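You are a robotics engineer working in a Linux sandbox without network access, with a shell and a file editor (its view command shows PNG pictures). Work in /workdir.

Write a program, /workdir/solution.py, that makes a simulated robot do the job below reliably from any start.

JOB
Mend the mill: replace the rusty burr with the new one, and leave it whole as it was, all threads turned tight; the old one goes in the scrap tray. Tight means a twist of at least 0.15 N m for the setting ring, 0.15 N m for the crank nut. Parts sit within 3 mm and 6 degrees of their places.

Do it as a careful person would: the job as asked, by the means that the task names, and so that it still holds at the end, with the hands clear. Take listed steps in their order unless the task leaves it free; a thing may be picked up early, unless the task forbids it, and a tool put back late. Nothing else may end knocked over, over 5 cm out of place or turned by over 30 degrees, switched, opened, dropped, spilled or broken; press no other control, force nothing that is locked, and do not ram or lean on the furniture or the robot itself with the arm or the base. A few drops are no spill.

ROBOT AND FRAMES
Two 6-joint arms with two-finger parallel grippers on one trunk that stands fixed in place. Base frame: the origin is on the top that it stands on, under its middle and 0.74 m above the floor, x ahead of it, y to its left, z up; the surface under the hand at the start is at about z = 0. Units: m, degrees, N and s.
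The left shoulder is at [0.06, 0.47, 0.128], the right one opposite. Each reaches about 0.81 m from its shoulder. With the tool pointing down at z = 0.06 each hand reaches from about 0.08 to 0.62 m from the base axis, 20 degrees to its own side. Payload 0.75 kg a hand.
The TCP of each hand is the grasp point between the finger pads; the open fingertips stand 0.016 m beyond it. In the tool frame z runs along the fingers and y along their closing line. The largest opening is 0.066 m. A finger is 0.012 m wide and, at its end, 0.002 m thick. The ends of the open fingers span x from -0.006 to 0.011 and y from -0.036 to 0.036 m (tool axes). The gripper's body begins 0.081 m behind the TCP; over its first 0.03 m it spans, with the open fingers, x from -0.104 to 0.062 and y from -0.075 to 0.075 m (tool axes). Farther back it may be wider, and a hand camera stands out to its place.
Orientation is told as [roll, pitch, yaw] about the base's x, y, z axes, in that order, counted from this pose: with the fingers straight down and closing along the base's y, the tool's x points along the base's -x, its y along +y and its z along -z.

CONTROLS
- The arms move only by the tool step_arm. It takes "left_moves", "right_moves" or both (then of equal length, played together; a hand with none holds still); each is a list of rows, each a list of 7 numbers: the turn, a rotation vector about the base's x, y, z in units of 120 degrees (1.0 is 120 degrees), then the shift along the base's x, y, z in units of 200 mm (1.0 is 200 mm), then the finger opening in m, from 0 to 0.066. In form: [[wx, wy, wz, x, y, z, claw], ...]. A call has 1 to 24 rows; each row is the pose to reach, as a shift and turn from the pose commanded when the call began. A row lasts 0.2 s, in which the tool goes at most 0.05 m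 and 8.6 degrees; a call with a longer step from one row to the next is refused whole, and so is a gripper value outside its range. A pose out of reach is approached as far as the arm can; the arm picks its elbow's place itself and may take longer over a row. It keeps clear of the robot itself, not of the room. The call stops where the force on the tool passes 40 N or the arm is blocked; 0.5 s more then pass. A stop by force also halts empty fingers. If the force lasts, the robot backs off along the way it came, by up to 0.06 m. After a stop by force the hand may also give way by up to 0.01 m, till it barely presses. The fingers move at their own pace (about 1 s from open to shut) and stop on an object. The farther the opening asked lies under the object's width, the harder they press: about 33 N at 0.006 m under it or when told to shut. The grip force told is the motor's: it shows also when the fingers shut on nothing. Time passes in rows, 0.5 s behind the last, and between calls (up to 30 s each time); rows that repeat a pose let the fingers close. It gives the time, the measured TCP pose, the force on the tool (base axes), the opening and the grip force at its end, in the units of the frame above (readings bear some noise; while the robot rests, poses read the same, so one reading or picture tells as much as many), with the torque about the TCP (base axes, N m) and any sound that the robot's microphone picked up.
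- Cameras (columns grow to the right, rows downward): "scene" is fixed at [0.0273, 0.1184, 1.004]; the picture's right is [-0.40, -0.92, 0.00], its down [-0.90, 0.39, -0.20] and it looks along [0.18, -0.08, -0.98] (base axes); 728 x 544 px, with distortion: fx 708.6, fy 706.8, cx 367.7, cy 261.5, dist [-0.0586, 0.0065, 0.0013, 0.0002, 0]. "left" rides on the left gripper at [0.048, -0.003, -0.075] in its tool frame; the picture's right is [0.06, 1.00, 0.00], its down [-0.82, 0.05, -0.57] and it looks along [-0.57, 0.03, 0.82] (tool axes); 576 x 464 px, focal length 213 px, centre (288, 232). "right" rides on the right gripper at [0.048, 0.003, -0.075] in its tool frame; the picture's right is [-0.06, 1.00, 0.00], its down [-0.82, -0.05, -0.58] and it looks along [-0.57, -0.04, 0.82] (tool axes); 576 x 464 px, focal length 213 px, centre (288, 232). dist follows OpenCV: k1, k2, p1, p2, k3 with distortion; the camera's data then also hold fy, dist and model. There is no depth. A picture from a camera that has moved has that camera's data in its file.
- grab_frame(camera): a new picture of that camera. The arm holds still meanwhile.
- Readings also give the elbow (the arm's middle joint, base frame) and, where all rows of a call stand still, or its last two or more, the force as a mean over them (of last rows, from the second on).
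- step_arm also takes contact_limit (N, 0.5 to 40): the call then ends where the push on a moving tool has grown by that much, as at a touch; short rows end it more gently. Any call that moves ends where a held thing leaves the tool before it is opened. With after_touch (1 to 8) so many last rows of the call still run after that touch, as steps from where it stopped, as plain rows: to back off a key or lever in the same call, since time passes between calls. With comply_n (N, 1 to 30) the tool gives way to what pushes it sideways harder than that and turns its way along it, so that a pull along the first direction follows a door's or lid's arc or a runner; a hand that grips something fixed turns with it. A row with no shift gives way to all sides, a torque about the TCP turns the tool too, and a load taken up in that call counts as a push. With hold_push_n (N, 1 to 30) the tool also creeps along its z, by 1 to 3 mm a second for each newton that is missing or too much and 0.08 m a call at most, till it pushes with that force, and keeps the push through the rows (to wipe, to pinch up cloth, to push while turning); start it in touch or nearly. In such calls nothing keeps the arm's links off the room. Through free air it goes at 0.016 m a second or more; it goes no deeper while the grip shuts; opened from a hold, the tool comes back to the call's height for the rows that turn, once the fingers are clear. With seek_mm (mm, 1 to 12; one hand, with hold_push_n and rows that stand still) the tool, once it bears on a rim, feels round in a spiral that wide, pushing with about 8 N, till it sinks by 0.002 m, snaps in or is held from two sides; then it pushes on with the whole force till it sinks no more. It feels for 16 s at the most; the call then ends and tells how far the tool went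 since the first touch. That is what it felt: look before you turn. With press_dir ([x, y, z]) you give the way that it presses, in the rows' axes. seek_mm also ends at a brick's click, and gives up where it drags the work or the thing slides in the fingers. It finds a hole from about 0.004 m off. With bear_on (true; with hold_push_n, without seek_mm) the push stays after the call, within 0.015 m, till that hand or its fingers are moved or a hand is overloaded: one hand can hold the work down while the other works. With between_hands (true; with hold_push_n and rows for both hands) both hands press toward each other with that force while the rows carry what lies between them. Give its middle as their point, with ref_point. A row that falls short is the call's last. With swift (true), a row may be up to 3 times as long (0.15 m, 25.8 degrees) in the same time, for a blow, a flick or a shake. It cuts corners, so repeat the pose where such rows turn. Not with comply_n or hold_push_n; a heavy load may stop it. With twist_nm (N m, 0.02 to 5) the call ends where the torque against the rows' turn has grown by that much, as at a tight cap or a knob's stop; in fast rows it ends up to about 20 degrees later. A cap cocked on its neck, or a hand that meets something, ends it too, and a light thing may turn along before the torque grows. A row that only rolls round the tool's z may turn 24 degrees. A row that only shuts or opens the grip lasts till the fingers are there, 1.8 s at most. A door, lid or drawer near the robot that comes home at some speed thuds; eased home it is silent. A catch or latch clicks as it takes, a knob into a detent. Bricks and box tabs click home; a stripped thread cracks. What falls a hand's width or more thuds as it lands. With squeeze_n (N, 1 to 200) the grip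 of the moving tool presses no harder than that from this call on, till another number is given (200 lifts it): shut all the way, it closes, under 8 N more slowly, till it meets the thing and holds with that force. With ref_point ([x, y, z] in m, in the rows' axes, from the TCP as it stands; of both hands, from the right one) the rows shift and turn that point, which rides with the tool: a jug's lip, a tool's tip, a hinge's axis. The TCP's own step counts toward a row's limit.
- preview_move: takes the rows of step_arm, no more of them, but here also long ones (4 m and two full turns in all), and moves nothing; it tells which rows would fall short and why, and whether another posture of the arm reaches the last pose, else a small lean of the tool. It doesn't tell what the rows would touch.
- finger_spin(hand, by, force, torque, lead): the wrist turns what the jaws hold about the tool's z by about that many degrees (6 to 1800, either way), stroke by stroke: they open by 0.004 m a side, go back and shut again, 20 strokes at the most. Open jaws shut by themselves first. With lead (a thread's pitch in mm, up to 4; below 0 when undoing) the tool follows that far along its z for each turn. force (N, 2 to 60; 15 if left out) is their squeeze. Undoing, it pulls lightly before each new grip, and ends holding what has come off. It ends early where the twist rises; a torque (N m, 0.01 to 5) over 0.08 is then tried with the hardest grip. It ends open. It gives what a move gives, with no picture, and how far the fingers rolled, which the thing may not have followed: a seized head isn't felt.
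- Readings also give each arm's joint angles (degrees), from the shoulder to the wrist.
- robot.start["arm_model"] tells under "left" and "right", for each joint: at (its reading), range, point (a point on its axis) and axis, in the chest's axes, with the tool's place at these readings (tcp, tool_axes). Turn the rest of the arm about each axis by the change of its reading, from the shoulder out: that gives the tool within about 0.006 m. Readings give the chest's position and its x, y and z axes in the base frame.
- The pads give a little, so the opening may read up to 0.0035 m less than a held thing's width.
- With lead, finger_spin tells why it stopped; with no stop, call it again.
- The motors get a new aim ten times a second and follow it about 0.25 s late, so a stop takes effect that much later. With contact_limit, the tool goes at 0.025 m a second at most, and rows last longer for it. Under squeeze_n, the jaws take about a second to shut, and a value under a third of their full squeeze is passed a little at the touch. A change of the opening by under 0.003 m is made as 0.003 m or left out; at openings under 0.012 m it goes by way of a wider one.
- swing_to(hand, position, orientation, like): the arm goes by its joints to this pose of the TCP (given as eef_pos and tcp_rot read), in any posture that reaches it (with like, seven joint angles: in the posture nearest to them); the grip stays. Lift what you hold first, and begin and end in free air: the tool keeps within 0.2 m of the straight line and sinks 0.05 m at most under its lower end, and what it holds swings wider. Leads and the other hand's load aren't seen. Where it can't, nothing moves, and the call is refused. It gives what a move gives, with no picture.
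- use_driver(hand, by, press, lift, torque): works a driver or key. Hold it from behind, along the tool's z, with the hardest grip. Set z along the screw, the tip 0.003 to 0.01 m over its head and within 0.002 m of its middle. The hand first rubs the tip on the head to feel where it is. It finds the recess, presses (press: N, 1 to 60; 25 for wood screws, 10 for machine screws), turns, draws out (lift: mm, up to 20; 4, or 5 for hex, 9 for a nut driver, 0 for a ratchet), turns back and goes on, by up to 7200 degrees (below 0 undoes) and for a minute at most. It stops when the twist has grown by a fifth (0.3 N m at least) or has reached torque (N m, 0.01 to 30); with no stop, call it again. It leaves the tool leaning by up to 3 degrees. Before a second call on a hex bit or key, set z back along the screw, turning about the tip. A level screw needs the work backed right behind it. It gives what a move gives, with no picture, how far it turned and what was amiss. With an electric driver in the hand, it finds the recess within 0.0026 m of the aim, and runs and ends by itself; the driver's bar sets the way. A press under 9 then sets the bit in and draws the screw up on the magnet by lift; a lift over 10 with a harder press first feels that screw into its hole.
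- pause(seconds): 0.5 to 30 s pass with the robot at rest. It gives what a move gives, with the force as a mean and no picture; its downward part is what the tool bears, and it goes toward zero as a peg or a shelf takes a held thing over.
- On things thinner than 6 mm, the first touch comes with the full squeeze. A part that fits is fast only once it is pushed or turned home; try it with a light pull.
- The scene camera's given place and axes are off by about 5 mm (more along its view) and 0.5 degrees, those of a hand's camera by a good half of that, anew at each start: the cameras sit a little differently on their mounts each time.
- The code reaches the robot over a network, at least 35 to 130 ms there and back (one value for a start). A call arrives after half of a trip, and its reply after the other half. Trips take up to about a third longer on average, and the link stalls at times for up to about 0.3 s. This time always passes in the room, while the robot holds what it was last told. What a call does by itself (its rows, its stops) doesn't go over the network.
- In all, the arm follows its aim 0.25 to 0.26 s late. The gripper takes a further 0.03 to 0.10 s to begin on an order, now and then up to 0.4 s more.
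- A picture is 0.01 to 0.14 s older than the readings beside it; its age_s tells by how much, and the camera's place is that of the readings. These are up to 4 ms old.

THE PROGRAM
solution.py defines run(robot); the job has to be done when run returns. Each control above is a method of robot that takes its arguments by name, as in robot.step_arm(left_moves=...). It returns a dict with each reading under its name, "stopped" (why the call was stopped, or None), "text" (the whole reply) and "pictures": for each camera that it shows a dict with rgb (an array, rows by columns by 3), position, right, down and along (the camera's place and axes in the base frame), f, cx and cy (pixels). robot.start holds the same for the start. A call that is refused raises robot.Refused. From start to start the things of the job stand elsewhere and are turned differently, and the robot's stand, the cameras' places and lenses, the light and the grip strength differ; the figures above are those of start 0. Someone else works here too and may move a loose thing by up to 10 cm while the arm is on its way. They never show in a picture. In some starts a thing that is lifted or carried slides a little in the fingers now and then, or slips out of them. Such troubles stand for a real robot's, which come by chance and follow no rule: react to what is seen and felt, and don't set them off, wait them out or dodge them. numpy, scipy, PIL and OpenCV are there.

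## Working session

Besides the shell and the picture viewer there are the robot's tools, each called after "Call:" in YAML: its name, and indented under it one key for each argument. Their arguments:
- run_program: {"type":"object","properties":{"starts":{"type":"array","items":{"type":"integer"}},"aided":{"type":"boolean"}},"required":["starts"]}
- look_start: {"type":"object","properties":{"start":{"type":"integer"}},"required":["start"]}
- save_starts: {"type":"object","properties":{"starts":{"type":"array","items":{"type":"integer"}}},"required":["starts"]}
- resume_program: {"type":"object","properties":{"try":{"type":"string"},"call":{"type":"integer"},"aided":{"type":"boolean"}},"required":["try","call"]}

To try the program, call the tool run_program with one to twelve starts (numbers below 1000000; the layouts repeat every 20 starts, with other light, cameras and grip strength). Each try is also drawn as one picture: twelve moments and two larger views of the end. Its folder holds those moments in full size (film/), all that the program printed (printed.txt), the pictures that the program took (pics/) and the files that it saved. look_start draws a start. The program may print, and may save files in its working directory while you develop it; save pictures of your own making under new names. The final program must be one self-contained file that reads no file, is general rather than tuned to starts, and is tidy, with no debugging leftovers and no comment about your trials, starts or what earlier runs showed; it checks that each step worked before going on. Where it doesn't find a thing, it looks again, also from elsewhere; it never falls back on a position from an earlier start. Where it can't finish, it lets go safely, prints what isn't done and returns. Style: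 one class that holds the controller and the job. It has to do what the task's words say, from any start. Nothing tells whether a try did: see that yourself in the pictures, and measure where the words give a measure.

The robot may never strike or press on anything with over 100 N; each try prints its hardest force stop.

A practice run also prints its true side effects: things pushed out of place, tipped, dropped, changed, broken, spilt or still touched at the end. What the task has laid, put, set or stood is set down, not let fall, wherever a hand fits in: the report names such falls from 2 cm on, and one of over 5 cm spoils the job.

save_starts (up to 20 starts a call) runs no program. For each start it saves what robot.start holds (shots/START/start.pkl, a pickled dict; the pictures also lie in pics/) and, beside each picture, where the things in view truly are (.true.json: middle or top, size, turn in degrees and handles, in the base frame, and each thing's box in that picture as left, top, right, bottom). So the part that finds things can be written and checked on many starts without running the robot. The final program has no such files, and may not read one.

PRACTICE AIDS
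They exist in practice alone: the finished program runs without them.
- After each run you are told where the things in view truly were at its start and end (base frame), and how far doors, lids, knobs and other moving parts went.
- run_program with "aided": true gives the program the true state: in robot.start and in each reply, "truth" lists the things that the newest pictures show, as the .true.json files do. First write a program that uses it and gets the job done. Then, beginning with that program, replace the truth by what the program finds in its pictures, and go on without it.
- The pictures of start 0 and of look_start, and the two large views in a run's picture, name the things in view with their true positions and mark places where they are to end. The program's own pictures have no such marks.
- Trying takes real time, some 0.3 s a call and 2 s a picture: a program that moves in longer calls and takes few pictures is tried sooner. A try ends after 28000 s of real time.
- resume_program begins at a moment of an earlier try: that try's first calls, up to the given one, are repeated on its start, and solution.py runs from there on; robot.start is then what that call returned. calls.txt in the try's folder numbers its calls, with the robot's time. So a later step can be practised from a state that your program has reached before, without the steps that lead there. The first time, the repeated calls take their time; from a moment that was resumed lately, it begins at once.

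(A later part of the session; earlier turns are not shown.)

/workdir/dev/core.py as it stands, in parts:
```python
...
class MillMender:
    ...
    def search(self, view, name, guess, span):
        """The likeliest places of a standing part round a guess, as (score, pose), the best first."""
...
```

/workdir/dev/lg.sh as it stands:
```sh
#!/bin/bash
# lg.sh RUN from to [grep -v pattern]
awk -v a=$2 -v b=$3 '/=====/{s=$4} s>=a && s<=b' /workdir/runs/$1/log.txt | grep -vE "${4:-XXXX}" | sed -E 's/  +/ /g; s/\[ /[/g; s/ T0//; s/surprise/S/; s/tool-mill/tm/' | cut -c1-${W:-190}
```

```bash
cd /workdir; W=175 dev/lg.sh 034_start90 7 7 | sed -E 's/ roll.* F / F /; s/ Tz .* w / w /' | head -150
```

```text
 542 655.5 ===== 7 put on the spring
 547 664.0 board r q0.85 at [371.2 -290.0 -0.6] y77.7 t0.0 err [4.2 1.0 -0.6] ey0.7 S 3.44
 547 664.0 inspect spring r q0.49 at [393.4 -231.8 5.7] y5.1 t0.9 err [3.4 0.2 -2.3] rel [0.5 -0.8 -2.3]
 549 669.2 board r q0.91 at [371.3 -290.1 -0.0] y77.7 t0.0 err [4.3 0.9 -0.0] ey0.7 S 0.29
 549 669.2 inspected spring r q0.69 at [393.7 -231.4 8.2] y4.7 t0.0 err [3.7 0.6 0.2] rel [0.8 -0.4 0.2]
 553 673.8 settle 2 [2.0 -0.2 -1.6] -> [0.7 -0.3 -0.5] rot 0.1
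 562 683.8 settle 8 [0.6 1.3 1.6] -> [-0.5 0.0 -0.2] rot 0.2
Trouble: the spring is not between the fingers
 563 685.9 RECOVER
 568 692.1 board s q0.93 at [370.8 -293.2 5.3] y76.8 t0.2 err [3.8 -2.2 5.3] ey-0.2
 568 692.1 mill s q0.91 at [418.3 -9.6 4.1] y142.7 t0.7 err [5.3 -2.6 4.1] ey-0.3
 568 692.1 tray s q0.65 at [352.9 179.2 -8.9] y126.7 t0.3 err [6.9 -3.8 -8.9] rel [3.9 -4.8 -8.9]
 572 700.5 board r q0.87 at [371.3 -289.8 -0.4] y77.7 t0.0 err [4.3 1.2 -0.4] ey0.7 S 1.2
 572 700.5 inspect spring r q0.00 at [378.8 -253.1 8.0] y4.7 t0.0 err [69.8 8.9 0.0] rel [66.8 7.9 0.0]
 576 706.3 board s q0.93 at [370.8 -293.1 5.3] y76.8 t0.2 err [3.8 -2.1 5.3] ey-0.2
 576 706.3 mill s q0.91 at [418.3 -9.6 4.1] y142.7 t0.7 err [5.3 -2.6 4.1] ey-0.3
 576 706.3 tray s q0.60 at [353.3 179.2 -10.1] y126.6 t0.2 err [7.3 -3.8 -10.1] rel [4.4 -4.7 -10.1]
 580 711.1 spring s q0.34 at [314.9 -266.9 8.4] y0.0 t0.7 err [5.9 -4.9 0.4] rel [3.0 -5.8 0.4]
 584 716.7 board r q0.93 at [371.5 -289.1 0.8] y77.7 t0.1 err [4.5 1.9 0.8] ey0.7 S 4.58
 584 716.7 inspect spring r q0.43 at [312.7 -260.1 5.2] y1.0 t0.9 err [3.7 1.9 -2.8] rel [0.9 1.0 -2.8]
 586 722.0 board r q0.97 at [370.9 -289.1 0.5] y77.7 t0.1 err [3.9 1.9 0.5] ey0.7 S 1.92
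 586 722.0 inspected spring r q0.56 at [312.9 -261.5 9.0] y0.7 t0.0 err [3.9 0.5 1.0] rel [1.1 -0.4 1.0]
 590 727.4 settle 2 [-0.1 1.9 0.9] -> [-0.1 0.6 0.1] rot 0.1
 599 737.1 settle 8 [1.1 0.9 1.3] -> [-0.3 0.2 -0.3] rot 0.1
 602 740.5 held spring r q0.63 at [313.7 -264.6 91.8] y-49.9 t3.5 err [5.7 -1.6 -2.2] rel [2.9 -2.5 -2.2] T1 change [2.4 -0.4 -2.8 -0.1 -3.5 0.5]
 605 746.4 mill r q0.82 at [415.5 -6.0 -0.2] y143.1 t0.0 err [2.5 1.0 -0.2] ey0.1 S 0.31
 605 746.4 held spring r q0.71 at [417.2 -6.6 184.5] y52.3 t5.3 err [5.2 3.4 -3.5] rel [2.5 2.4 -3.5] T1 change [0.4 -0.1 -0.4 0.1 -0.9 -0.1]
 608 749.4 settle 2 [0.3 0.2 4.3] -> [0.2 -0.0 -0.9] rot 0.1
 609 750.4 slide at [415.4 -6.7 160.6] y52.4 t2.6 tm [-2.2 -2.3 181.4] F [-1.9, -2.5, -1.4] w 0.0147 g 11.2 off [-0.3 -0.6] goal 158.5
 610 751.4 slide at [414.9 -6.9 155.9] y52.3 t2.0 tm [-2.5 -2.3 176.7] F [-3.0, -3.8, -1.5] w 0.0147 g 11.4 off [-0.8 -0.8] goal 152.9
 611 752.1 slide at [415.0 -6.7 155.7] y52.3 t2.0 tm [-2.4 -2.1 176.5] F [-2.0, -2.5, 2.0] w 0.0147 g 11.8 off [-0.7 -0.6] goal 147.3
 612 753.1 slide at [415.7 -6.1 158.4] y52.3 t2.2 tm [-1.8 -1.6 179.2] F [4.8, 6.0, 1.8] w 0.0147 g 11.1 off [-0.0 -0.1] goal 160.4
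 613 754.1 slide at [416.4 -5.4 165.0] y52.3 t3.3 tm [-1.3 -1.3 185.8] F [8.3, 10.7, 3.2] w 0.0147 g 11.6 off [0.7 0.6] goal 165.2
 614 755.1 slide at [416.0 -5.9 165.0] y52.3 t3.2 tm [-1.7 -1.7 185.8] F [2.0, 2.5, -0.5] w 0.0147 g 11.6 off [0.3 0.2] goal 170.0
 615 755.1 mill r q0.85 at [415.8 -6.1 -0.4] y143.7 t0.0 err [2.8 0.9 -0.4] ey0.7 S 1.26
 615 755.1 held spring r q0.79 at [415.8 -6.2 165.8] y52.3 t3.7 err [4.8 2.8 -3.2] rel [2.1 2.0 -3.2] T1 change [-0.2 0.1 0.1 0.1 -0.4 -0.0]
 618 758.0 settle 2 [-0.4 0.1 2.8] -> [0.3 0.2 1.5] rot 0.2
 619 758.8 slide at [415.7 -4.2 161.6] y52.4 t3.2 tm [-1.7 0.5 182.2] F [-5.7, -7.8, -3.6] w 0.0147 g 11.5 off [0.0 2.1] goal 160.6
 620 759.6 slide at [416.2 -3.8 161.4] y52.4 t3.4 tm [-1.3 0.8 182.0] F [-2.2, -1.4, -1.0] w 0.0147 g 11.4 off [0.5 2.5] goal 154.8
 621 760.5 slide at [416.0 -4.5 160.2] y52.3 t3.2 tm [-1.4 0.2 180.8] F [3.9, 4.6, -0.5] w 0.0147 g 11.0 off [0.3 1.8] goal 165.7
 622 761.3 slide at [416.5 -3.9 167.5] y52.4 t4.2 tm [-1.1 0.4 188.1] F [6.3, 6.7, 1.9] w 0.0147 g 11.5 off [0.9 2.3] goal 170.0
 623 761.3 mill r q0.89 at [415.6 -6.0 -0.5] y143.3 t0.0 err [2.6 1.0 -0.5] ey0.3 S 1.14
 623 761.3 held spring r q0.76 at [416.5 -3.8 167.7] y52.4 t4.6 err [5.5 3.2 -3.3] rel [3.0 2.2 -3.3] change [0.0 0.1 0.1 0.1 -0.3 -0.0]
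 630 768.1 settle 6 [-0.9 0.0 1.7] -> [-0.3 -0.3 -0.1] rot 0.1
 631 769.1 slide at [414.1 -7.7 161.7] y52.4 t2.8 tm [-3.0 -3.1 182.3] F [-6.9, -7.6, -3.8] w 0.0147 g 10.9 off [-1.4 -1.7] goal 159.2
 632 769.9 slide at [415.1 -6.5 156.1] y52.4 t2.6 tm [-2.0 -1.9 176.7] F [-6.3, -6.7, -1.0] w 0.0147 g 11.4 off [-0.4 -0.6] goal 153.5
 633 770.6 slide at [415.2 -6.4 155.8] y52.4 t2.5 tm [-1.9 -1.7 176.4] F [-5.9, -6.6, -0.4] w 0.0147 g 12.0 off [-0.4 -0.4] goal 147.8
 634 771.8 slide at [415.3 -6.4 156.2] y52.4 t2.4 tm [-1.7 -1.7 176.9] F [2.9, 4.6, -0.8] w 0.0147 g 11.1 off [-0.2 -0.4] goal 160.5
 635 772.7 slide at [415.8 -5.6 162.8] y52.4 t3.3 tm [-1.4 -1.2 183.4] F [8.1, 10.5, 2.9] w 0.0147 g 11.4 off [0.3 0.4] goal 165.3
 636 773.6 slide at [415.6 -6.0 167.1] y52.4 t3.9 tm [-1.7 -1.8 187.7] F [3.2, 4.7, 1.5] w 0.0147 g 11.3 off [0.1 -0.1] goal 170.0
 637 773.6 mill r q0.83 at [415.6 -6.0 -0.2] y143.7 t0.0 err [2.6 1.0 -0.2] ey0.7 S 0.76
 637 773.6 held spring r q0.80 at [415.6 -6.2 167.4] y52.2 t4.2 err [4.6 2.8 -2.6] rel [2.1 2.0 -2.6] T1 change [-0.1 0.0 0.1 0.1 -0.2 -0.2]
 646 782.4 settle 8 [1.1 -0.4 -4.4] -> [1.5 0.3 -3.7] rot 0.3
 647 783.3 slide at [414.3 -4.8 155.6] y52.2 t3.5 tm [-2.8 -0.1 176.1] F [-5.3, -7.9, -3.4] w 0.0147 g 12.1 off [-1.2 1.4] goal 155.4
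 648 784.1 slide at [414.2 -4.7 150.1] y52.2 t2.5 tm [-2.7 0.4 170.6] F [-6.3, -9.0, -2.9] w 0.0147 g 10.9 off [-1.3 1.6] goal 149.5
 649 784.9 slide at [414.4 -4.6 145.3] y52.2 t2.1 tm [-2.4 0.6 165.8] F [1.0, 1.4, 1.9] w 0.0147 g 11.0 off [-1.1 1.6] goal 143.5
 650 785.6 slide at [414.9 -4.4 144.6] y52.2 t2.2 tm [-1.9 0.8 165.1] F [-1.5, -0.5, 2.2] w 0.0147 g 11.5 off [-0.6 1.8] goal 137.6
 651 786.8 slide at [415.1 -4.8 148.3] y52.2 t2.4 tm [-1.8 0.3 168.8] F [8.6, 10.5, 4.3] w 0.0147 g 11.3 off [-0.4 1.4] goal 149.6
 652 787.6 slide at [414.9 -5.1 151.7] y52.2 t2.8 tm [-2.1 -0.1 172.2] F [7.0, 7.9, 1.7] w 0.0147 g 11.3 off [-0.6 1.1] goal 154.7
 653 788.5 slide at [414.4 -5.8 159.8] y52.2 t3.4 tm [-2.7 -1.0 180.3] F [8.0, 10.9, 4.6] w 0.0147 g 11.0 off [-1.1 0.4] goal 159.8
 654 789.2 slide at [415.0 -4.7 164.2] y52.2 t4.2 tm [-2.2 -0.2 184.7] F [8.6, 11.0, 2.6] w 0.0147 g 11.8 off [-0.5 1.5] goal 164.9
 655 790.0 slide at [415.0 -5.3 166.8] y52.2 t4.3 tm [-2.3 -0.7 187.3] F [-0.8, -1.1, -2.8] w 0.0147 g 11.3 off [-0.5 0.9] goal 170.0
 656 790.0 mill r q0.90 at [415.5 -6.2 -0.3] y143.6 t0.0 err [2.5 0.8 -0.3] ey0.6 S 1.08
 656 790.0 held spring r q0.76 at [414.8 -5.2 166.8] y52.0 t4.5 err [4.8 2.8 -3.2] rel [2.5 2.0 -3.2] change [0.1 0.0 -0.0 0.1 -0.2 -0.2]
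 665 799.1 settle 8 [0.4 0.3 2.6] -> [0.4 1.1 -0.6] rot 0.2
 666 799.9 slide at [416.8 -5.8 163.2] y52.0 t4.1 tm [-0.3 -1.2 183.7] F [-5.6, -6.1, -3.4] w 0.0147 g 11.7 off [1.5 0.4] goal 158.8
 667 800.7 slide at [416.5 -6.4 153.5] y52.0 t2.9 tm [-0.3 -1.5 174.1] F [-7.0, -8.1, -3.8] w 0.0147 g 11.9 off [1.2 -0.2] goal 153.1
 668 801.5 slide at [416.5 -6.6 149.1] y52.0 t2.3 tm [-0.2 -1.5 169.6] F [-5.6, -7.8, -3.1] w 0.0147 g 11.6 off [1.2 -0.4] goal 147.5
 669 802.2 slide at [416.7 -6.3 149.1] y52.0 t2.4 tm [0.0 -1.2 169.6] F [3.1, 2.7, 3.1] w 0.0147 g 11.3 off [1.5 -0.0] goal 141.8
 670 803.4 slide at [416.4 -6.9 151.4] y52.1 t2.6 tm [-0.3 -1.9 171.9] F [4.7, 6.2, 1.0] w 0.0147 g 11.8 off [1.1 -0.7] goal 154.3
 671 804.2 slide at [416.4 -7.3 151.9] y52.1 t2.6 tm [-0.3 -2.3 172.4] F [1.5, 1.7, -3.8] w 0.0147 g 11.9 off [1.1 -1.1] goal 159.5
 672 804.9 slide at [416.6 -6.9 163.9] y52.1 t4.2 tm [-0.5 -2.3 184.4] F [7.9, 10.4, 3.4] w 0.0147 g 11.3 off [1.3 -0.7] goal 164.8
 673 805.7 slide at [416.0 -7.2 167.4] y52.1 t4.4 tm [-1.1 -2.7 187.9] F [3.2, 2.6, -1.4] w 0.0147 g 11.0 off [0.8 -1.0] goal 170.0
 674 805.7 mill r q0.90 at [415.4 -6.5 -0.2] y143.6 t0.0 err [2.4 0.5 -0.2] ey0.6 S 0.9
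 674 805.7 held spring r q0.74 at [416.1 -7.9 167.6] y52.0 t4.4 err [5.1 2.1 -3.4] rel [2.9 1.8 -3.4] T1 change [-0.1 0.0 0.1 0.1 0.0 -0.1]
 678 809.6 settle 3 [-0.1 -2.1 3.4] -> [0.1 0.1 1.1] rot 0.3
 679 810.4 slide at [416.6 -4.2 162.7] y52.0 t4.4 tm [-0.4 0.9 183.1] F [-2.7, -3.3, -0.8] w 0.0147 g 11.6 off [1.4 2.5] goal 160.3
 680 811.2 slide at [417.1 -3.9 155.8] y52.0 t3.7 tm [0.2 1.3 176.2] F [-5.9, -7.3, -3.2] w 0.0147 g 11.3 off [1.9 2.8] goal 154.5
 681 812.0 slide at [417.2 -3.6 149.0] y52.0 t3.0 tm [0.5 1.8 169.4] F [-7.7, -9.4, -2.1] w 0.0147 g 11.1 off [2.0 3.1] goal 148.7
 682 812.8 slide at [418.0 -2.8 147.5] y52.0 t3.1 tm [1.3 2.6 167.9] F [5.0, 6.8, 2.3] w 0.0147 g 11.5 off [2.8 3.9] goal 142.9
 683 813.8 slide at [417.4 -3.4 139.7] y52.0 t2.0 tm [0.9 2.4 160.1] F [-1.1, -1.8, 0.2] w 0.0147 g 11.2 off [2.2 3.3] goal 137.1
 684 814.6 slide at [417.7 -3.1 135.5] y52.0 t1.8 tm [1.3 2.6 156.0] F [-5.2, -6.7, -2.3] w 0.0147 g 11.9 off [2.5 3.5] goal 131.3
 685 815.3 slide at [417.6 -3.2 131.5] y52.1 t1.2 tm [1.3 2.7 152.0] F [-3.4, -3.4, 4.3] w 0.0147 g 11.3 off [2.4 3.5] goal 125.4
 686 816.5 slide at [417.5 -3.3 134.7] y52.1 t1.5 tm [1.2 2.5 155.2] F [7.3, 9.9, 2.3] w 0.0147 g 11.1 off [2.3 3.4] goal 137.0
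 687 817.3 slide at [417.9 -3.1 140.5] y52.0 t2.5 tm [1.3 2.5 161.0] F [7.9, 11.0, 3.5] w 0.0147 g 12.1 off [2.7 3.6] goal 142.5
 688 818.2 slide at [417.1 -4.3 143.6] y52.0 t2.4 tm [0.5 1.3 164.1] F [6.0, 7.0, 1.6] w 0.0147 g 11.4 off [1.9 2.4] goal 148.0
 689 818.9 slide at [417.1 -4.2 146.2] y52.0 t2.6 tm [0.5 1.4 166.7] F [0.1, 0.3, -3.0] w 0.0147 g 11.6 off [1.9 2.5] goal 153.5
 690 819.7 slide at [417.9 -3.5 155.9] y52.0 t4.0 tm [0.9 1.6 176.3] F [4.9, 6.9, 0.7] w 0.0147 g 11.9 off [2.7 3.2] goal 159.0
 691 820.5 slide at [417.3 -4.1 157.1] y52.0 t3.9 tm [0.4 1.0 177.5] F [-0.3, 1.1, -3.1] w 0.0147 g 11.2 off [2.1 2.6] goal 164.5
 692 821.2 slide at [418.0 -3.1 167.5] y52.0 t5.4 tm [0.8 1.7 187.8] F [8.8, 10.1, 2.4] w 0.0147 g 11.9 off [2.8 3.6] goal 170.0
 693 821.2 mill r q0.84 at [415.4 -6.6 0.1] y143.2 t0.0 err [2.4 0.4 0.1] ey0.2 S 0.26
 693 821.2 held spring r q0.77 at [418.3 -3.2 167.1] y52.2 t5.2 err [5.3 2.8 -2.9] rel [3.1 2.4 -2.9] change [-0.0 -0.0 0.0 0.1 0.1 0.2]
 694 822.2 settle 0 [-0.0 -0.3 1.0] -> [-0.0 -0.3 1.0] rot 0.2
 695 823.2 slide at [413.0 -7.6 162.2] y52.3 t3.2 tm [-3.8 -2.2 182.6] F [-1.2, -3.0, 0.2] w 0.0147 g 11.3 off [-2.2 -1.0] goal 160.2
 696 824.0 slide at [413.1 -7.2 157.0] y52.3 t2.9 tm [-3.6 -1.8 177.5] F [4.7, 5.0, 11.7] w 0.0147 g 11.8 off [-2.1 -0.6] goal 154.4
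 697 825.1 slide at [412.2 -8.7 161.4] y52.1 t3.1 tm [-4.6 -3.3 181.8] F [8.8, 10.8, 3.6] w 0.0147 g 11.5 off [-3.1 -2.1] goal 161.4
 698 825.9 slide at [412.5 -8.6 163.0] y52.1 t3.1 tm [-4.3 -3.2 183.4] F [-2.1, -2.6, -3.0] w 0.0147 g 12.0 off [-2.7 -2.0] goal 165.7
 699 826.7 slide at [412.6 -8.5 163.9] y52.2 t3.3 tm [-4.2 -3.1 184.3] F [-0.8, 0.2, -2.5] w 0.0147 g 11.9 off [-2.6 -1.8] goal 170.0
Trouble: the spring does not go onto the shaft
 699 826.7 RECOVER
 703 830.7 board s q0.93 at [370.8 -293.1 5.3] y76.8 t0.2 err [3.8 -2.1 5.3] ey-0.2
 703 830.7 mill s q0.90 at [418.2 -9.6 4.4] y142.7 t0.7 err [5.2 -2.6 4.4] ey-0.3
 703 830.7 tray s q0.64 at [353.0 179.2 -9.3] y126.6 t0.3 err [7.0 -3.8 -9.3] rel [4.8 -4.2 -9.3]
 706 836.8 board r q0.95 at [370.6 -290.1 0.7] y77.6 t0.1 err [3.6 0.9 0.7] ey0.6 S 3.3
 706 836.8 held spring r q0.75 at [328.8 -199.3 76.3] y45.1 t0.5 err [3.8 1.7 -0.7] rel [1.7 1.3 -0.7] T4 change [-0.1 -0.1 0.5 0.1 -0.5 -0.1]
 706 836.8 bare odd 0 of 375
 708 839.5 slide at [329.8 -198.4 20.8] y45.3 t0.1 tm [-86.1 -191.8 40.7] F [0.1, 0.7, 2.0] w 0.0147 g 11.9 off [-85.3 -191.8] goal 19.6
 709 840.3 slide at [330.0 -198.5 18.6] y45.3 t0.1 tm [-85.9 -191.9 38.6] F [-0.3, 0.1, 2.3] w 0.0147 g 11.3 off [-85.1 -191.9] goal 17.6
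 710 841.0 slide at [329.8 -198.4 16.7] y45.2 t0.1 tm [-86.1 -191.8 36.7] F [-0.3, 0.2, 1.8] w 0.0147 g 11.6 off [-85.3 -191.8] goal 15.7
 711 841.8 slide at [329.9 -198.3 14.4] y45.2 t0.2 tm [-86.1 -191.7 34.4] F [1.5, 0.8, 3.0] w 0.0147 g 11.6 off [-85.2 -191.7] goal 13.7
 712 842.6 slide at [330.0 -198.1 13.2] y45.2 t0.2 tm [-86.0 -191.5 33.2] F [1.2, 0.9, 2.1] w 0.0147 g 11.6 off [-85.1 -191.5] goal 11.8
 713 843.5 slide at [329.9 -198.2 10.9] y45.2 t0.2 tm [-86.1 -191.6 30.9] F [1.4, 0.8, 3.6] w 0.0147 g 11.4 off [-85.2 -191.6] goal 9.8
 714 844.2 slide at [329.8 -198.2 9.0] y45.2 t0.2 tm [-86.1 -191.7 29.0] F [0.7, 0.7, 2.1] w 0.0147 g 11.4 off [-85.3 -191.6] goal 7.8
 715 845.0 slide at [329.9 -198.1 7.8] y45.2 t0.2 tm [-86.0 -191.6 27.8] F [-0.2, 0.8, 2.4] w 0.0147 g 10.9 off [-85.2 -191.5] goal 5.9
 716 845.8 slide at [330.2 -198.1 7.1] y45.2 t0.3 tm [-85.8 -191.6 27.1] F [-0.2, -0.4, 7.2] w 0.0147 g 11.4 off [-84.9 -191.5] goal 3.9
 716 845.8 down spring at [330.2 -198.1 7.1] y45.2 t0.3
 723 855.8 board r q0.89 at [370.5 -290.0 0.0] y77.7 t0.0 err [3.5 1.0 0.0] ey0.7 S 0.09
 723 855.8 inspect spring r q0.44 at [328.2 -200.7 5.5] y44.6 t1.3 err [2.2 -0.7 -2.5] rel [0.1 -1.1 -2.5]
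 725 861.1 board r q0.95 at [370.6 -290.2 0.2] y77.6 t0.0 err [3.6 0.8 0.2] ey0.6 S 1.11
 725 861.1 inspected spring r q0.60 at [328.4 -200.2 8.1] y45.1 t0.0 err [2.4 -0.2 0.1] rel [0.3 -0.6 0.1]
 731 868.3 settle 4 [1.2 2.1 2.9] -> [0.5 0.3 0.4] rot 0.3
 735 873.0 settle 3 [1.1 1.2 0.5] -> [-0.1 0.2 0.0] rot 0.1
 738 876.6 held spring r q0.74 at [331.7 -198.3 91.6] y45.6 t0.3 err [5.7 2.7 -3.4] rel [3.5 2.3 -3.4] change [3.7 -0.2 -3.2 0.0 -0.6 0.2]
 741 881.2 mill r q0.85 at [415.1 -6.5 0.1] y143.2 t0.0 err [2.1 0.5 0.1] ey0.2 S 0.03
 741 881.2 held spring r q0.70 at [414.1 -8.0 178.9] y52.5 t0.8 err [5.1 4.0 -5.1] rel [2.9 3.5 -5.1] T1 change [0.0 -0.1 -0.2 0.1 0.3 -0.2]
 750 890.0 settle 8 [-0.9 -0.1 3.3] -> [-0.7 -0.9 -3.4] rot 0.7
 751 890.8 slide at [415.3 -6.0 152.3] y52.5 t0.1 tm [-2.4 -2.3 174.8] F [8.8, 11.3, 3.2] w 0.0147 g 11.1 off [0.2 0.5] goal 155.6
 752 891.6 slide at [416.2 -5.3 152.0] y52.5 t0.4 tm [-1.6 -1.6 174.5] F [6.2, 7.2, 3.4] w 0.0147 g 10.7 off [1.0 1.3] goal 149.6
 753 892.4 slide at [415.8 -5.3 142.7] y52.5 t0.1 tm [-1.9 -1.5 165.1] F [8.8, 10.3, 3.5] w 0.0147 g 10.8 off [0.6 1.3] goal 143.7
 754 893.2 slide at [416.2 -4.5 136.4] y52.5 t0.2 tm [-1.6 -0.8 158.8] F [8.9, 11.4, 3.3] w 0.0147 g 11.5 off [1.0 2.0] goal 137.7
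 755 894.0 slide at [416.2 -4.7 130.7] y52.6 t0.4 tm [-1.6 -1.0 153.1] F [8.8, 12.4, 3.1] w 0.0147 g 10.4 off [1.0 1.9] goal 131.8
 756 894.8 slide at [416.3 -4.5 130.0] y52.6 t0.8 tm [-1.5 -0.9 152.4] F [8.4, 8.8, 5.1] w 0.0147 g 11.0 off [1.2 2.1] goal 125.8
 757 895.7 slide at [416.5 -3.9 122.0] y52.6 t1.0 tm [-1.4 -0.5 144.4] F [5.0, 7.1, 3.3] w 0.0147 g 10.7 off [1.4 2.6] goal 119.9
 758 896.5 slide at [416.9 -3.3 117.0] y52.6 t1.1 tm [-1.0 0.1 139.4] F [6.1, 6.6, 4.2] w 0.0147 g 10.5 off [1.8 3.2] goal 113.9
 759 897.3 slide at [416.9 -3.5 114.1] y52.6 t1.1 tm [-1.0 0.0 136.5] F [0.4, 1.6, 1.6] w 0.0147 g 11.1 off [1.8 3.1] goal 108.0
 766 903.9 mill r q0.86 at [415.1 -6.7 0.2] y143.2 t0.0 err [2.1 0.3 0.2] ey0.2 S 0.21
 766 903.9 sits spring r q0.65 at [416.2 -6.0 111.8] y143.3 t1.1 err [3.2 1.0 -0.2] rel [1.1 0.7 -0.2] change [-0.5 -1.2 -0.2 -0.5 1.0 0.0]
 767 904.9 CHECKPOINT after 7
```

```bash
cd /workdir; cat > dev/held.py <<'E'
import sys,re,glob,numpy as np
np.set_printoptions(precision=1,suppress=True,linewidth=220,sign=' ',floatmode='fixed')
from collections import defaultdict
D=defaultdict(list)
for f in sorted(sum((glob.glob(f'/workdir/runs/{r}_*/log.txt') for r in sys.argv[1:]),[])):
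    step=None; seq=[]
    for l in open(f):
        if '=====' in l: step=l.split('=====')[1].strip(); first=True
        m=re.search(r'held (.*?) [rl] q(\S+) at \[(.*?)\] y(\S+) t(\S+) err \[(.*?)\](?: rel \[(.*?)\])?.* T(\d+) change \[(.*?)\]',l)
        if m and 'put on' in step:
            ch=np.array(m[9].split(),float); yaw=np.radians(float(m[4]))
            e=np.array((m[7] or m[6]).split(),float)
            fw=e[0]*np.cos(yaw)+e[1]*np.sin(yaw)
            D[m[1]].append((f.split('/')[-2],first,float(m[2]),ch[0],ch[2],ch[4],fw,e[2],float(m[3].split()[2]))); first=False
for n,v in D.items():
    print('==',n)
    run=None
    for x in v:
        if x[1]: print('\n',x[0],end=' '); k=0
        k+=1
        if k<3: print(f'| q{x[2]:.2f} ch {x[3]:4.1f} {x[4]:4.1f} {x[5]:5.1f} err {x[6]:4.1f} {x[7]:4.1f}',end=' ')
        else: print('.',end='')
    print()
E
python3 dev/held.py 029 034
```

```text
== new burr

 029_start10 | q0.83 ch  1.4  0.0  -1.5 err -0.3  2.0 | q0.58 ch -0.3 -1.3   1.0 err -0.1  1.6 
 029_start13 | q0.82 ch  0.7  0.4  -1.5 err -1.7  0.7 | q0.71 ch -1.0 -0.1   1.6 err -0.9  1.6 .
 029_start14 | q0.76 ch  0.6  0.2  -0.9 err -1.4  2.0 | q0.72 ch -0.6  0.3   0.7 err  0.2  1.6 
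 029_start15 | q0.74 ch  1.3 -1.2  -0.7 err  0.5  1.9 | q0.71 ch -0.1  0.1   0.1 err  0.4  0.9 
 029_start16 | q0.63 ch  1.4 -0.1  -1.0 err  2.8  1.8 | q0.70 ch -0.1 -0.4   0.4 err  1.4  0.5 
 029_start17 | q0.57 ch  0.9 -0.3  -0.8 err  4.2  6.9 | q0.68 ch -0.3  0.3   0.2 err  1.1  0.8 
 029_start19 | q0.66 ch -0.2 -0.4  -0.1 err -0.1  1.1 | q0.82 ch -0.2  1.0  -0.4 err  0.5  1.9 
 029_start2 | q0.79 ch  1.0  0.7  -1.5 err -0.5  1.6 | q0.64 ch -0.3 -0.9   1.0 err  0.0  1.0 
 029_start4 | q0.57 ch  1.0 -0.8  -0.5 err  1.5  0.3 | q0.55 ch -0.4  0.1   0.4 err  0.1  0.4 
 029_start6 | q0.68 ch  1.5 -0.3  -0.6 err  0.9  1.0 | q0.71 ch -0.4  0.2   0.4 err  1.0  0.6 
 029_start8 | q0.60 ch  0.8 -0.8  -0.4 err  0.4  1.1 | q0.72 ch -0.3  0.8  -0.2 err  1.2  1.4 
 029_start9 | q0.60 ch -0.2  0.1  -0.4 err  1.4  1.1 | q0.72 ch -0.4  0.3   0.3 err  0.4  0.9 
 034_start40 | q0.75 ch  0.1 -0.2  -1.0 err -0.4  1.4 | q0.75 ch -0.8  0.4   0.8 err  0.3  1.8 
 034_start41 | q0.62 ch  1.1  0.3  -0.8 err  3.3  0.9 | q0.75 ch -0.4  0.2   0.3 err  0.4  0.4 
 034_start42 | q0.68 ch  0.5 -0.2  -1.0 err  1.1  1.0 | q0.64 ch -1.0  0.4   0.9 err  0.9 -0.1 
 034_start43 | q0.55 ch -0.1  0.3  -0.1 err  0.7  0.1 | q0.60 ch -0.6  1.0   0.0 err  0.9 -0.4 
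 034_start44 | q0.79 ch  0.7  0.2  -1.2 err  1.0  1.1 | q0.69 ch -0.2 -0.4   0.5 err  1.3  0.6 
 034_start45 | q0.83 ch  1.0  0.0  -1.2 err -0.3  1.0 | q0.71 ch -0.5  0.3   0.6 err  0.1  1.2 
 034_start47 | q0.72 ch  0.5 -0.4  -0.7 err -0.2 -0.0 | q0.79 ch -0.3  1.1  -0.4 err  0.8  1.2 
 034_start50 | q0.63 ch  0.7 -1.3  -1.4 err  1.3  1.6 | q0.64 ch -0.5 -0.1   0.8 err  1.5 -0.1 
 034_start58 | q0.73 ch  0.8  0.0  -1.2 err  2.5  0.1 | q0.66 ch  0.0 -0.5   0.4 err  1.8  0.1 
 034_start62 | q0.72 ch  1.6 -0.3  -1.3 err -0.1  0.9 | q0.62 ch -0.3 -0.3   0.5 err  1.5 -0.0 
 034_start70 | q0.69 ch  0.1 -0.2  -0.4 err  1.4  1.6 | q0.62 ch  0.9 -0.5  -0.7 err  1.9 -0.6 
 034_start90 | q0.68 ch  1.0  1.2  -0.9 err  0.8  2.0 | q0.69 ch -0.0  0.1  -0.0 err  1.3  0.5 
== spring

 029_start10 | q0.75 ch  3.1 -3.8  -0.7 err  2.0 -4.1 | q0.55 ch  2.6 -8.4   0.1 err  4.5 -12.2 .....
 029_start13 | q0.58 ch  1.3 -2.1  -6.2 err -1.9 -0.5 | q0.52 ch  1.0 -8.0  -1.8 err  2.0 -7.5 
 029_start14 | q0.64 ch  0.5  0.5  -0.8 err -1.1  1.3 | q0.73 ch -0.4 -0.2  -0.4 err  0.0  1.4 
 029_start15 | q0.72 ch  1.8  0.3 -10.9 err  1.1  1.1 | q0.69 ch -0.1 -0.1   0.7 err -0.1  1.9 
 029_start16 | q0.68 ch  3.4 -2.7  -0.1 err  2.8 -2.4 | q0.66 ch  0.2 -0.4   0.1 err  2.8 -3.0 
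 029_start17 | q0.60 ch  3.9 -0.7   0.1 err  3.3 -2.4 | q0.64 ch -0.7  1.1   7.0 err  2.1 -4.3 .
 029_start19 | q0.73 ch  3.1 -3.9  -0.3 err  2.1 -2.5 | q0.67 ch -0.2  0.0   0.4 err  2.5 -3.4 
 029_start2 | q0.67 ch  2.7 -3.4  -0.7 err  2.1 -2.3 | q0.49 ch -0.7  0.3  -0.3 err  1.8 -2.8 
 029_start4 | q0.58 ch  2.3 -4.5   0.5 err  2.5 -3.8 | q0.67 ch  0.3 -0.9  -0.9 err  3.1 -4.5 
 029_start6 | q0.67 ch  1.3  0.7  -9.4 err  1.3  0.1 | q0.65 ch  0.1 -0.3   1.0 err  0.0  1.0 
 029_start8 | q0.71 ch  2.4 -2.7  -0.1 err  1.6 -1.0 | q0.67 ch -0.1 -0.1   0.2 err  2.6 -2.2 
 029_start9 | q0.65 ch  0.7 -0.2  -0.5 err  1.7  0.2 | q0.80 ch  0.1 -0.4  -0.2 err  1.9 -1.0 
 034_start40 | q0.76 ch  1.7 -0.6  -0.6 err  1.1  0.0 | q0.66 ch  0.1 -0.0   0.0 err  2.5 -1.0 
 034_start41 | q0.67 ch  0.7 -1.5  -6.0 err  4.3  0.7 | q0.64 ch -0.2  0.3   0.4 err  1.2  0.3 
 034_start42 | q0.77 ch  1.2 -1.5  -0.4 err  1.6 -2.0 | q0.68 ch  0.6 -0.8  -0.0 err  2.8 -3.3 
 034_start43 | q0.65 ch  1.9 -2.4  -0.4 err  3.0 -2.2 | q0.66 ch  0.4 -0.6  -0.2 err  3.3 -3.4 
 034_start44 | q0.68 ch  2.0 -0.6 -10.4 err  3.0  0.8 | q0.63 ch -0.2 -0.3   0.7 err  2.3 -0.7 
 034_start45 | q0.76 ch  2.6 -3.6  -0.7 err  1.9 -3.3 | q0.58 ch  0.8 -0.3   0.9 err  3.0 -3.7 ..........
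 034_start47 | q0.74 ch  1.8 -4.4   0.0 err  1.2 -3.3 | q0.65 ch  0.1 -0.6  -0.0 err  3.1 -4.5 
 034_start50 | q0.74 ch  2.4 -1.1  -0.3 err  2.7 -1.7 | q0.77 ch  0.3 -0.5  -0.4 err  3.6 -2.9 .
 034_start58 | q0.64 ch  2.6 -4.2  -0.5 err  4.1 -4.2 | q0.66 ch  0.1 -0.5   0.3 err  3.8 -4.1 
 034_start62 | q0.72 ch  2.2 -1.0  -0.3 err  1.7 -1.6 | q0.71 ch  0.9 -0.9  -0.3 err  3.2 -2.5 
 034_start70 | q0.66 ch  2.1 -1.5  -6.2 err  3.3 -0.9 | q0.72 ch -0.4  0.1   0.8 err  2.1 -1.6 
 034_start90 | q0.63 ch  2.4 -2.8  -3.5 err  3.8 -2.2 | q0.71 ch  0.4 -0.4  -0.9 err  3.4 -3.5 .........
== ring

 029_start10 | q0.75 ch  0.8 -0.2  -0.1 err  1.0  0.5 | q0.69 ch -0.4  0.3  -0.4 err  0.2  1.3 
 029_start13 | q0.71 ch  0.5  0.1   0.0 err -3.1  0.7 | q0.66 ch -0.7  0.5  -0.1 err  0.2  1.4 ..
 029_start14 | q0.78 ch  0.3 -0.4   0.1 err -0.4  0.5 | q0.62 ch -0.2  0.0   0.6 err  0.1  0.3 
 029_start15 | q0.73 ch  1.0 -0.1   0.5 err -1.0  1.7 | q0.78 ch -0.1 -0.2   0.3 err  0.8  0.3 
 029_start16 | q0.80 ch  1.0 -0.3   0.4 err  1.8  1.4 | q0.80 ch -0.0 -0.2  -0.5 err  1.2  0.5 
 029_start17 | q0.79 ch  0.5  0.6  -0.2 err  1.8  1.7 | q0.76 ch -0.0 -0.6  -0.2 err  1.4 -0.3 
 029_start19 | q0.76 ch -0.5 -0.0   0.0 err -0.2  1.5 | q0.66 ch  0.0 -0.3  -0.3 err  0.2  0.6 
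 029_start2 | q0.75 ch  1.0 -0.4   0.3 err -0.2  0.9 | q0.72 ch -0.4  0.8  -0.2 err  0.5  1.4 
 029_start4 | q0.72 ch  0.6 -0.3   0.1 err  0.9  1.6 | q0.71 ch -0.2 -0.0   0.1 err  0.4  0.2 
 029_start6 | q0.67 ch  1.0 -0.3   0.3 err  0.2  0.9 | q0.64 ch -0.3  0.4   0.1 err  0.2  0.7 
 029_start8 | q0.77 ch  0.7  0.1   0.3 err -0.3  1.7 | q0.74 ch -0.1  0.2   0.1 err  0.2  1.8 
 029_start9 | q0.72 ch  0.1  0.3   0.3 err  1.1  2.2 | q0.65 ch -0.4  0.7  -0.4 err  0.3  0.2 
 034_start40 | q0.81 ch  0.1 -0.2  -0.4 err  0.2  0.9 | q0.65 ch -0.4  0.6  -0.3 err  1.2  1.7 
 034_start41 | q0.78 ch  0.9  0.6  -0.2 err  3.7  1.3 | q0.62 ch -0.1 -0.3   0.1 err  1.2  0.7 
 034_start42 | q0.70 ch  0.1  0.2  -0.2 err  0.4  1.3 | q0.74 ch -0.2  0.0   0.2 err  0.8  0.9 
 034_start43 | q0.76 ch  0.6 -0.3   0.2 err  1.7  0.4 | q0.69 ch -0.2  0.2  -0.4 err  0.7  0.8 
 034_start44 | q0.70 ch  0.4  0.4  -0.2 err  0.6  1.8 | q0.72 ch -0.1 -0.4   0.3 err  0.3  0.7 
 034_start45 | q0.68 ch  1.0  0.7  -0.0 err  0.5  1.1 | q0.70 ch -0.5  0.2   0.5 err  0.1  3.8 
 034_start47 | q0.81 ch -0.4  0.7  -0.2 err -0.5  2.0 | q0.62 ch -0.2 -0.4   0.2 err  0.6  0.6 
 034_start50 | q0.77 ch -0.4  0.5  -0.3 err  0.8  1.5 | q0.73 ch -0.4 -2.0   0.2 err  0.1  0.6 
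 034_start58 | q0.76 ch  0.1 -0.1  -0.2 err  2.1  0.8 | q0.75 ch -0.4  0.5   0.2 err  0.7  1.6 
 034_start62 | q0.76 ch  0.6  0.8  -0.2 err -0.6  2.2 | q0.70 ch -0.2 -0.1   0.1 err  1.0  0.3 
 034_start70 | q0.81 ch -0.3  0.8  -0.3 err -0.1  0.9 | q0.75 ch  0.0 -0.5   0.2 err  1.1  1.2 ..
 034_start90 | q0.73 ch -0.1  1.0  -0.3 err  0.8  1.4 | q0.66 ch  0.1 -0.5  -0.3 err  0.6  0.9 
== crank

 029_start10 | q0.60 ch  2.3  0.5   1.9 err  3.6 -1.5 | q0.69 ch -0.1 -0.1   0.2 err  0.1 -1.7 .
 029_start13 | q0.71 ch  1.6 -0.4  -1.6 err -0.7 -1.7 | q0.69 ch -0.0  0.3   0.3 err -0.5  1.5 
 029_start14 | q0.55 ch  0.3 -0.5   4.8 err  0.5  8.5 | q0.62 ch -0.3  0.5   0.3 err  0.3  0.5 
 029_start15 | q0.69 ch  1.7  0.4  -0.6 err -3.5  0.9 | q0.69 ch -0.0 -0.1   0.0 err -5.5  0.2 
 029_start16 | q0.70 ch  1.6  0.4  -0.1 err  3.5  1.2 | q0.67 ch -0.3  0.5   0.4 err -1.3  0.3 
 029_start17 | q0.68 ch  0.4  1.0  -0.1 err  8.0  1.5 | q0.65 ch -0.2  0.3   0.2 err  7.1 -0.2 
 029_start19 | q0.72 ch  0.5 -0.0  -0.3 err -3.9  0.6 | q0.70 ch -0.1  0.3   0.3 err -0.3  0.6 
 029_start2 | q0.67 ch  1.3  0.2  -1.2 err -0.8 -1.8 | q0.66 ch -0.0  0.2  -0.2 err  0.8  0.3 .
 029_start4 | q0.67 ch  1.2 -0.0  -0.5 err  2.0 -0.6 | q0.63 ch -0.9  1.2   4.4 err  2.3  1.1 
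 029_start6 | q0.67 ch  0.8 -0.3  -0.3 err  3.6  0.7 | q0.62 ch -0.0  0.2   0.3 err  3.4 -0.8 
 029_start8 | q0.73 ch  0.5  0.9  -0.4 err -0.5  2.1 | q0.67 ch -0.3  0.5   0.4 err  1.7  0.8 
 029_start9 | q0.72 ch  0.0  1.0  -0.4 err  4.2 -0.3 | q0.67 ch -0.2  0.5   0.4 err  3.9  1.1 
 034_start40 | q0.69 ch  0.1 -0.5  -0.9 err -1.5 -0.7 | q0.60 ch  0.0 -0.1   0.2 err  0.8  0.8 
 034_start41 | q0.68 ch  1.4  0.6  -0.5 err  2.2 -0.1 | q0.68 ch -0.1  0.2   0.1 err  1.7  0.3 
 034_start42 | q0.64 ch  0.6  0.3  -0.4 err  1.2 -0.3 | q0.64 ch -0.5  0.7   0.5 err  0.3 -0.4 ...
 034_start43 | q0.68 ch  1.5  0.6  -0.7 err  5.1  0.4 | q0.64 ch -0.3  0.9   0.5 err -0.2  1.0 .
 034_start44 | q0.67 ch  1.5  0.7  -0.8 err  3.3 -0.0 | q0.65 ch -0.3  0.5   0.3 err  2.6 -0.6 
 034_start45 | q0.76 ch  0.5 -0.1  -0.6 err  4.5  0.7 | q0.65 ch -1.5  0.9   9.8 err  1.7  8.0 
 034_start47 | q0.66 ch  0.7  0.7  -0.6 err  5.1  0.1 | q0.63 ch -0.3  0.4   0.3 err -3.4  0.5 
 034_start50 | q0.54 ch -2.1  0.5  -0.2 err  0.8 -0.1 | q0.55 ch  4.5  0.3   0.7 err  1.9 -0.6 .....
 034_start58 | q0.70 ch  2.0 -0.3   0.0 err  3.1 -2.2 | q0.62 ch -0.2  0.3   0.2 err  2.8 -0.3 
 034_start62 | q0.68 ch  0.6  0.7  -0.1 err  1.0  1.5 | q0.63 ch -0.4  0.4   0.4 err -0.2 -0.2 
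 034_start70 | q0.61 ch  2.8  0.2   0.8 err  4.8 -1.2 | q0.59 ch  1.1 -1.7   1.6 err  0.6 -4.0 .
 034_start90 | q0.68 ch  1.6  0.5   1.0 err  4.9 -0.9 | q0.69 ch -0.1  0.0  -0.0 err  0.8  0.8 .
== nut

 029_start10 | q0.99 ch  0.9 -0.3   0.2 err  0.2  0.8 | q0.86 ch -0.5  0.8  -0.5 err  0.0  1.3 
 029_start13 | q0.87 ch  0.5 -0.4   0.2 err -2.4 -0.3 | q0.76 ch -0.7  0.9  -0.4 err  0.4  1.6 ..
 029_start14 | q0.96 ch  0.4 -0.4  -0.2 err -1.4  0.6 | q0.74 ch -0.2  0.3  -0.2 err  0.5  0.5 
 029_start15 | q1.00 ch  0.9 -0.1  -0.2 err -2.1  0.6 | q0.89 ch -0.2 -0.1  -0.0 err -0.1  0.2 
 029_start16 | q0.96 ch  0.1 -0.2   0.2 err  1.0  1.1 | q0.97 ch -0.2  0.3  -0.1 err -0.4  0.6 
 029_start17 | q0.94 ch  0.4  0.5  -0.1 err -0.1  2.0 | q0.90 ch -0.1  0.1  -0.0 err  0.1  0.1 
 029_start19 | q0.99 ch  0.2  0.4  -0.3 err -0.8  1.3 | q0.94 ch -0.1  0.2  -0.1 err -0.5  1.8 
 029_start2 | q0.99 ch  0.7  0.2  -0.0 err -0.8  1.1 | q0.88 ch -0.2  0.5  -0.6 err  0.7  0.6 
 029_start4 | q0.99 ch  0.7 -0.4  -0.2 err  2.0  1.2 | q0.92 ch -0.3  0.4  -0.2 err -0.2  0.7 
 029_start6 | q0.99 ch  0.7 -0.5   0.1 err -0.8  1.3 | q0.92 ch -0.5  0.7   0.1 err  0.2  1.7 
 029_start8 | q1.00 ch  0.2  0.1  -0.2 err -2.5  2.3 | q0.91 ch -0.4  0.4   0.4 err -0.3  1.2 
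 029_start9 | q0.92 ch -0.2  0.6  -0.1 err  0.1  2.6 | q0.88 ch -0.3  0.5  -0.3 err  0.4  0.5 ..
 034_start40 | q0.99 ch -0.6 -0.6  -0.2 err -2.0  1.0 | q0.80 ch -0.6  0.4   0.0 err  0.2  1.1 
 034_start41 | q0.95 ch  0.5 -0.1  -0.0 err  3.4  1.8 | q0.92 ch -0.2  0.3  -0.0 err -0.5  0.6 
 034_start42 | q0.92 ch -0.3  0.3   0.1 err -1.2  0.6 | q0.86 ch -0.3  0.4   0.1 err  0.0  0.5 
 034_start43 | q0.88 ch -0.2  0.4  -0.0 err  0.4  1.4 | q0.96 ch -0.1  0.2  -0.3 err -0.3  0.7 
 034_start44 | q0.99 ch  0.4 -0.2  -0.1 err  0.3  1.8 | q0.84 ch -0.4  0.4  -0.1 err -0.2  1.2 
 034_start45 | q0.87 ch  0.0  0.3   0.1 err -1.0  1.9 | q0.88 ch -0.2  0.3  -0.5 err  0.9  1.7 
 034_start47 | q0.98 ch  0.1  0.2  -0.1 err -1.1  2.0 | q0.93 ch -0.2  0.4  -0.4 err -0.4  1.1 
 034_start50 | q0.95 ch  0.0  0.1  -0.1 err  0.8  1.1 | q0.93 ch -0.2  0.2   0.0 err  0.9  0.5 
 034_start58 | q0.94 ch -0.1 -0.3   0.1 err  3.1  0.8 | q0.83 ch -0.5  0.6  -0.2 err -0.4  1.2 
 034_start62 | q0.98 ch  0.1  0.2  -0.0 err -1.3  0.9 | q0.91 ch -0.3  0.4   0.0 err  0.4  0.5 
 034_start70 | q0.99 ch  0.2 -0.7   0.1 err  0.2  1.0 | q0.90 ch -0.2  0.1   0.0 err  1.2 -0.0 
 034_start90 | q0.98 ch -0.3 -0.1  -0.0 err  0.9  0.7 | q0.92 ch -0.1  0.3  -0.4 err  0.6  0.5 
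```

```bash
cd /workdir; cat dev/sh.py; for r in 034_start90 034_start45 034_start58 034_start47 034_start40 029_start14; do echo $r $(grep "held spring" runs/$r/log.txt | awk '{print $1}' | head -6); done
```

```text
"""sh.py run [cols size] call[:tag] ... : draw noted fits"""
import sys; sys.path.insert(0,'/workdir/dev')
from vt import *
exec(open('/workdir/dev/core.py').read())
exec(open('/workdir/dev/devtail.py').read())
v=MillMender.__new__(MillMender)
def notes(run): return pickle.load(open(f'/workdir/runs/{run}/notes.pkl','rb'))
_P={}
def full(run,view):
    if run not in _P: _P[run]=sorted([f for f in glob.glob(f'/workdir/runs/{run}/pics/*.png') if not f.split('/')[-1].startswith('000_')],key=lambda f:int(f.split('/')[-1].split('_')[0]))
    f=_P[run][view['pic']-1]
    return {**view,'image':cv2.imread(f)[...,::-1].astype(np.float32),'fields':{}}
def nameof(tag): return next((n for n in TN if tag.endswith(n)),None)
if __name__=='__main__':
    ims=[]; cols,sz,pad=int(sys.argv[1]),int(sys.argv[2]),float(sys.argv[3])
    for a in sys.argv[4:]:
        if '_start' in a: run=a; N=notes(run); continue
        c,_,tag=a.partition(':')
        for n in [n for n in N if (c=='*' or n['view']['call']==int(c)) and tag in n['tag']][:(99 if c=='*' else 1)]:
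            ims.append(draw(v,full(run,n['view']),SHAPES[nameof(n['tag'])],n['pose'],sz,f"{run} {n['view']['call']} {n['tag']} {n['q']:.2f}",cov=True,pad=pad))
    mont(ims,cols,'/workdir/v/a.png')
034_start90 394 397 602 605 615 623
034_start45 311 314 470 473 489 502
034_start58 334 337 497 500
034_start47 312 315 460 463
034_start40 302 305 456 459
029_start14 305 308 457 460
```

```bash
cd /workdir; cat dev/vt.py | head -40; python3 dev/sh.py 4 380 0.5 034_start90 602:held 605:held 034_start45 470:held 473:held 034_start58 497:held 500:held 034_start47 460:held 463:held 034_start40 456:held 459:held 029_start14 457:held 460:held
```

```text
import sys,json,glob,pickle,time,numpy as np,cv2
sys.path.insert(0,'/workdir/dev')
src=open('/workdir/src/p1_head.py').read()+'\nclass V:\n'+open('/workdir/src/p3_vision.py').read()
exec(src)
np.set_printoptions(precision=2,suppress=True,linewidth=200,sign=" ")
def mont(ims,cols,out):
    ims=list(ims)
    while len(ims)%cols: ims.append(ims[0]*0)
    cv2.imwrite(out,np.vstack([np.hstack(ims[i:i+cols]) for i in range(0,len(ims),cols)])[...,::-1])
def mkview(p,pose=None):
    T=np.eye(4); T[:3,:3]=Rotation.from_matrix(np.array([p['right'],p['down'],p['along']]).T).as_matrix(); T[:3,3]=p['position']
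    return dict(image=p['rgb'].astype(np.float32),pose=T if pose is None else pose,focal=np.array([p['f'],p.get('fy',p['f'])]),centre=np.array([p['cx'],p['cy']])-.5,dist=p.get('dist'),covered=[],fields={})
def draw(v,view,shape,pose,sz=400,txt='',gamma=.7,pad=.62,cov=False):
    P,n,c=v.outline(view,shape,pose); x=v.project(view,apply(pose,P)); al=v.project(view,apply(pose,np.concatenate([s[2] for s in shape]))) if len(x)<5 else x
    m=(al.min(0)+al.max(0))/2; r=max((al.max(0)-al.min(0)).max()*pad,12); k=sz/2/r
    M=np.array([[k,0,sz/2-k*m[0]],[0,k,sz/2-k*m[1]]]); im=cv2.warpAffine((255*(view['image']/255.)**gamma).astype(np.uint8),M,(sz,sz),flags=cv2.INTER_CUBIC)
    for q in x: cv2.circle(im,tuple(int(16*a) for a in M@[*q,1]),16,(0,255,0),-1,cv2.LINE_AA,4)
    if cov:
        for h in view['covered']: cv2.polylines(im,[(np.c_[h[1],np.ones(len(h[1]))]@M.T).clip(-9000,9000).astype(np.int32)],True,(255,0,255),1)
    cv2.putText(im,txt,(3,14),0,.45,(0,255,255)); return im
```

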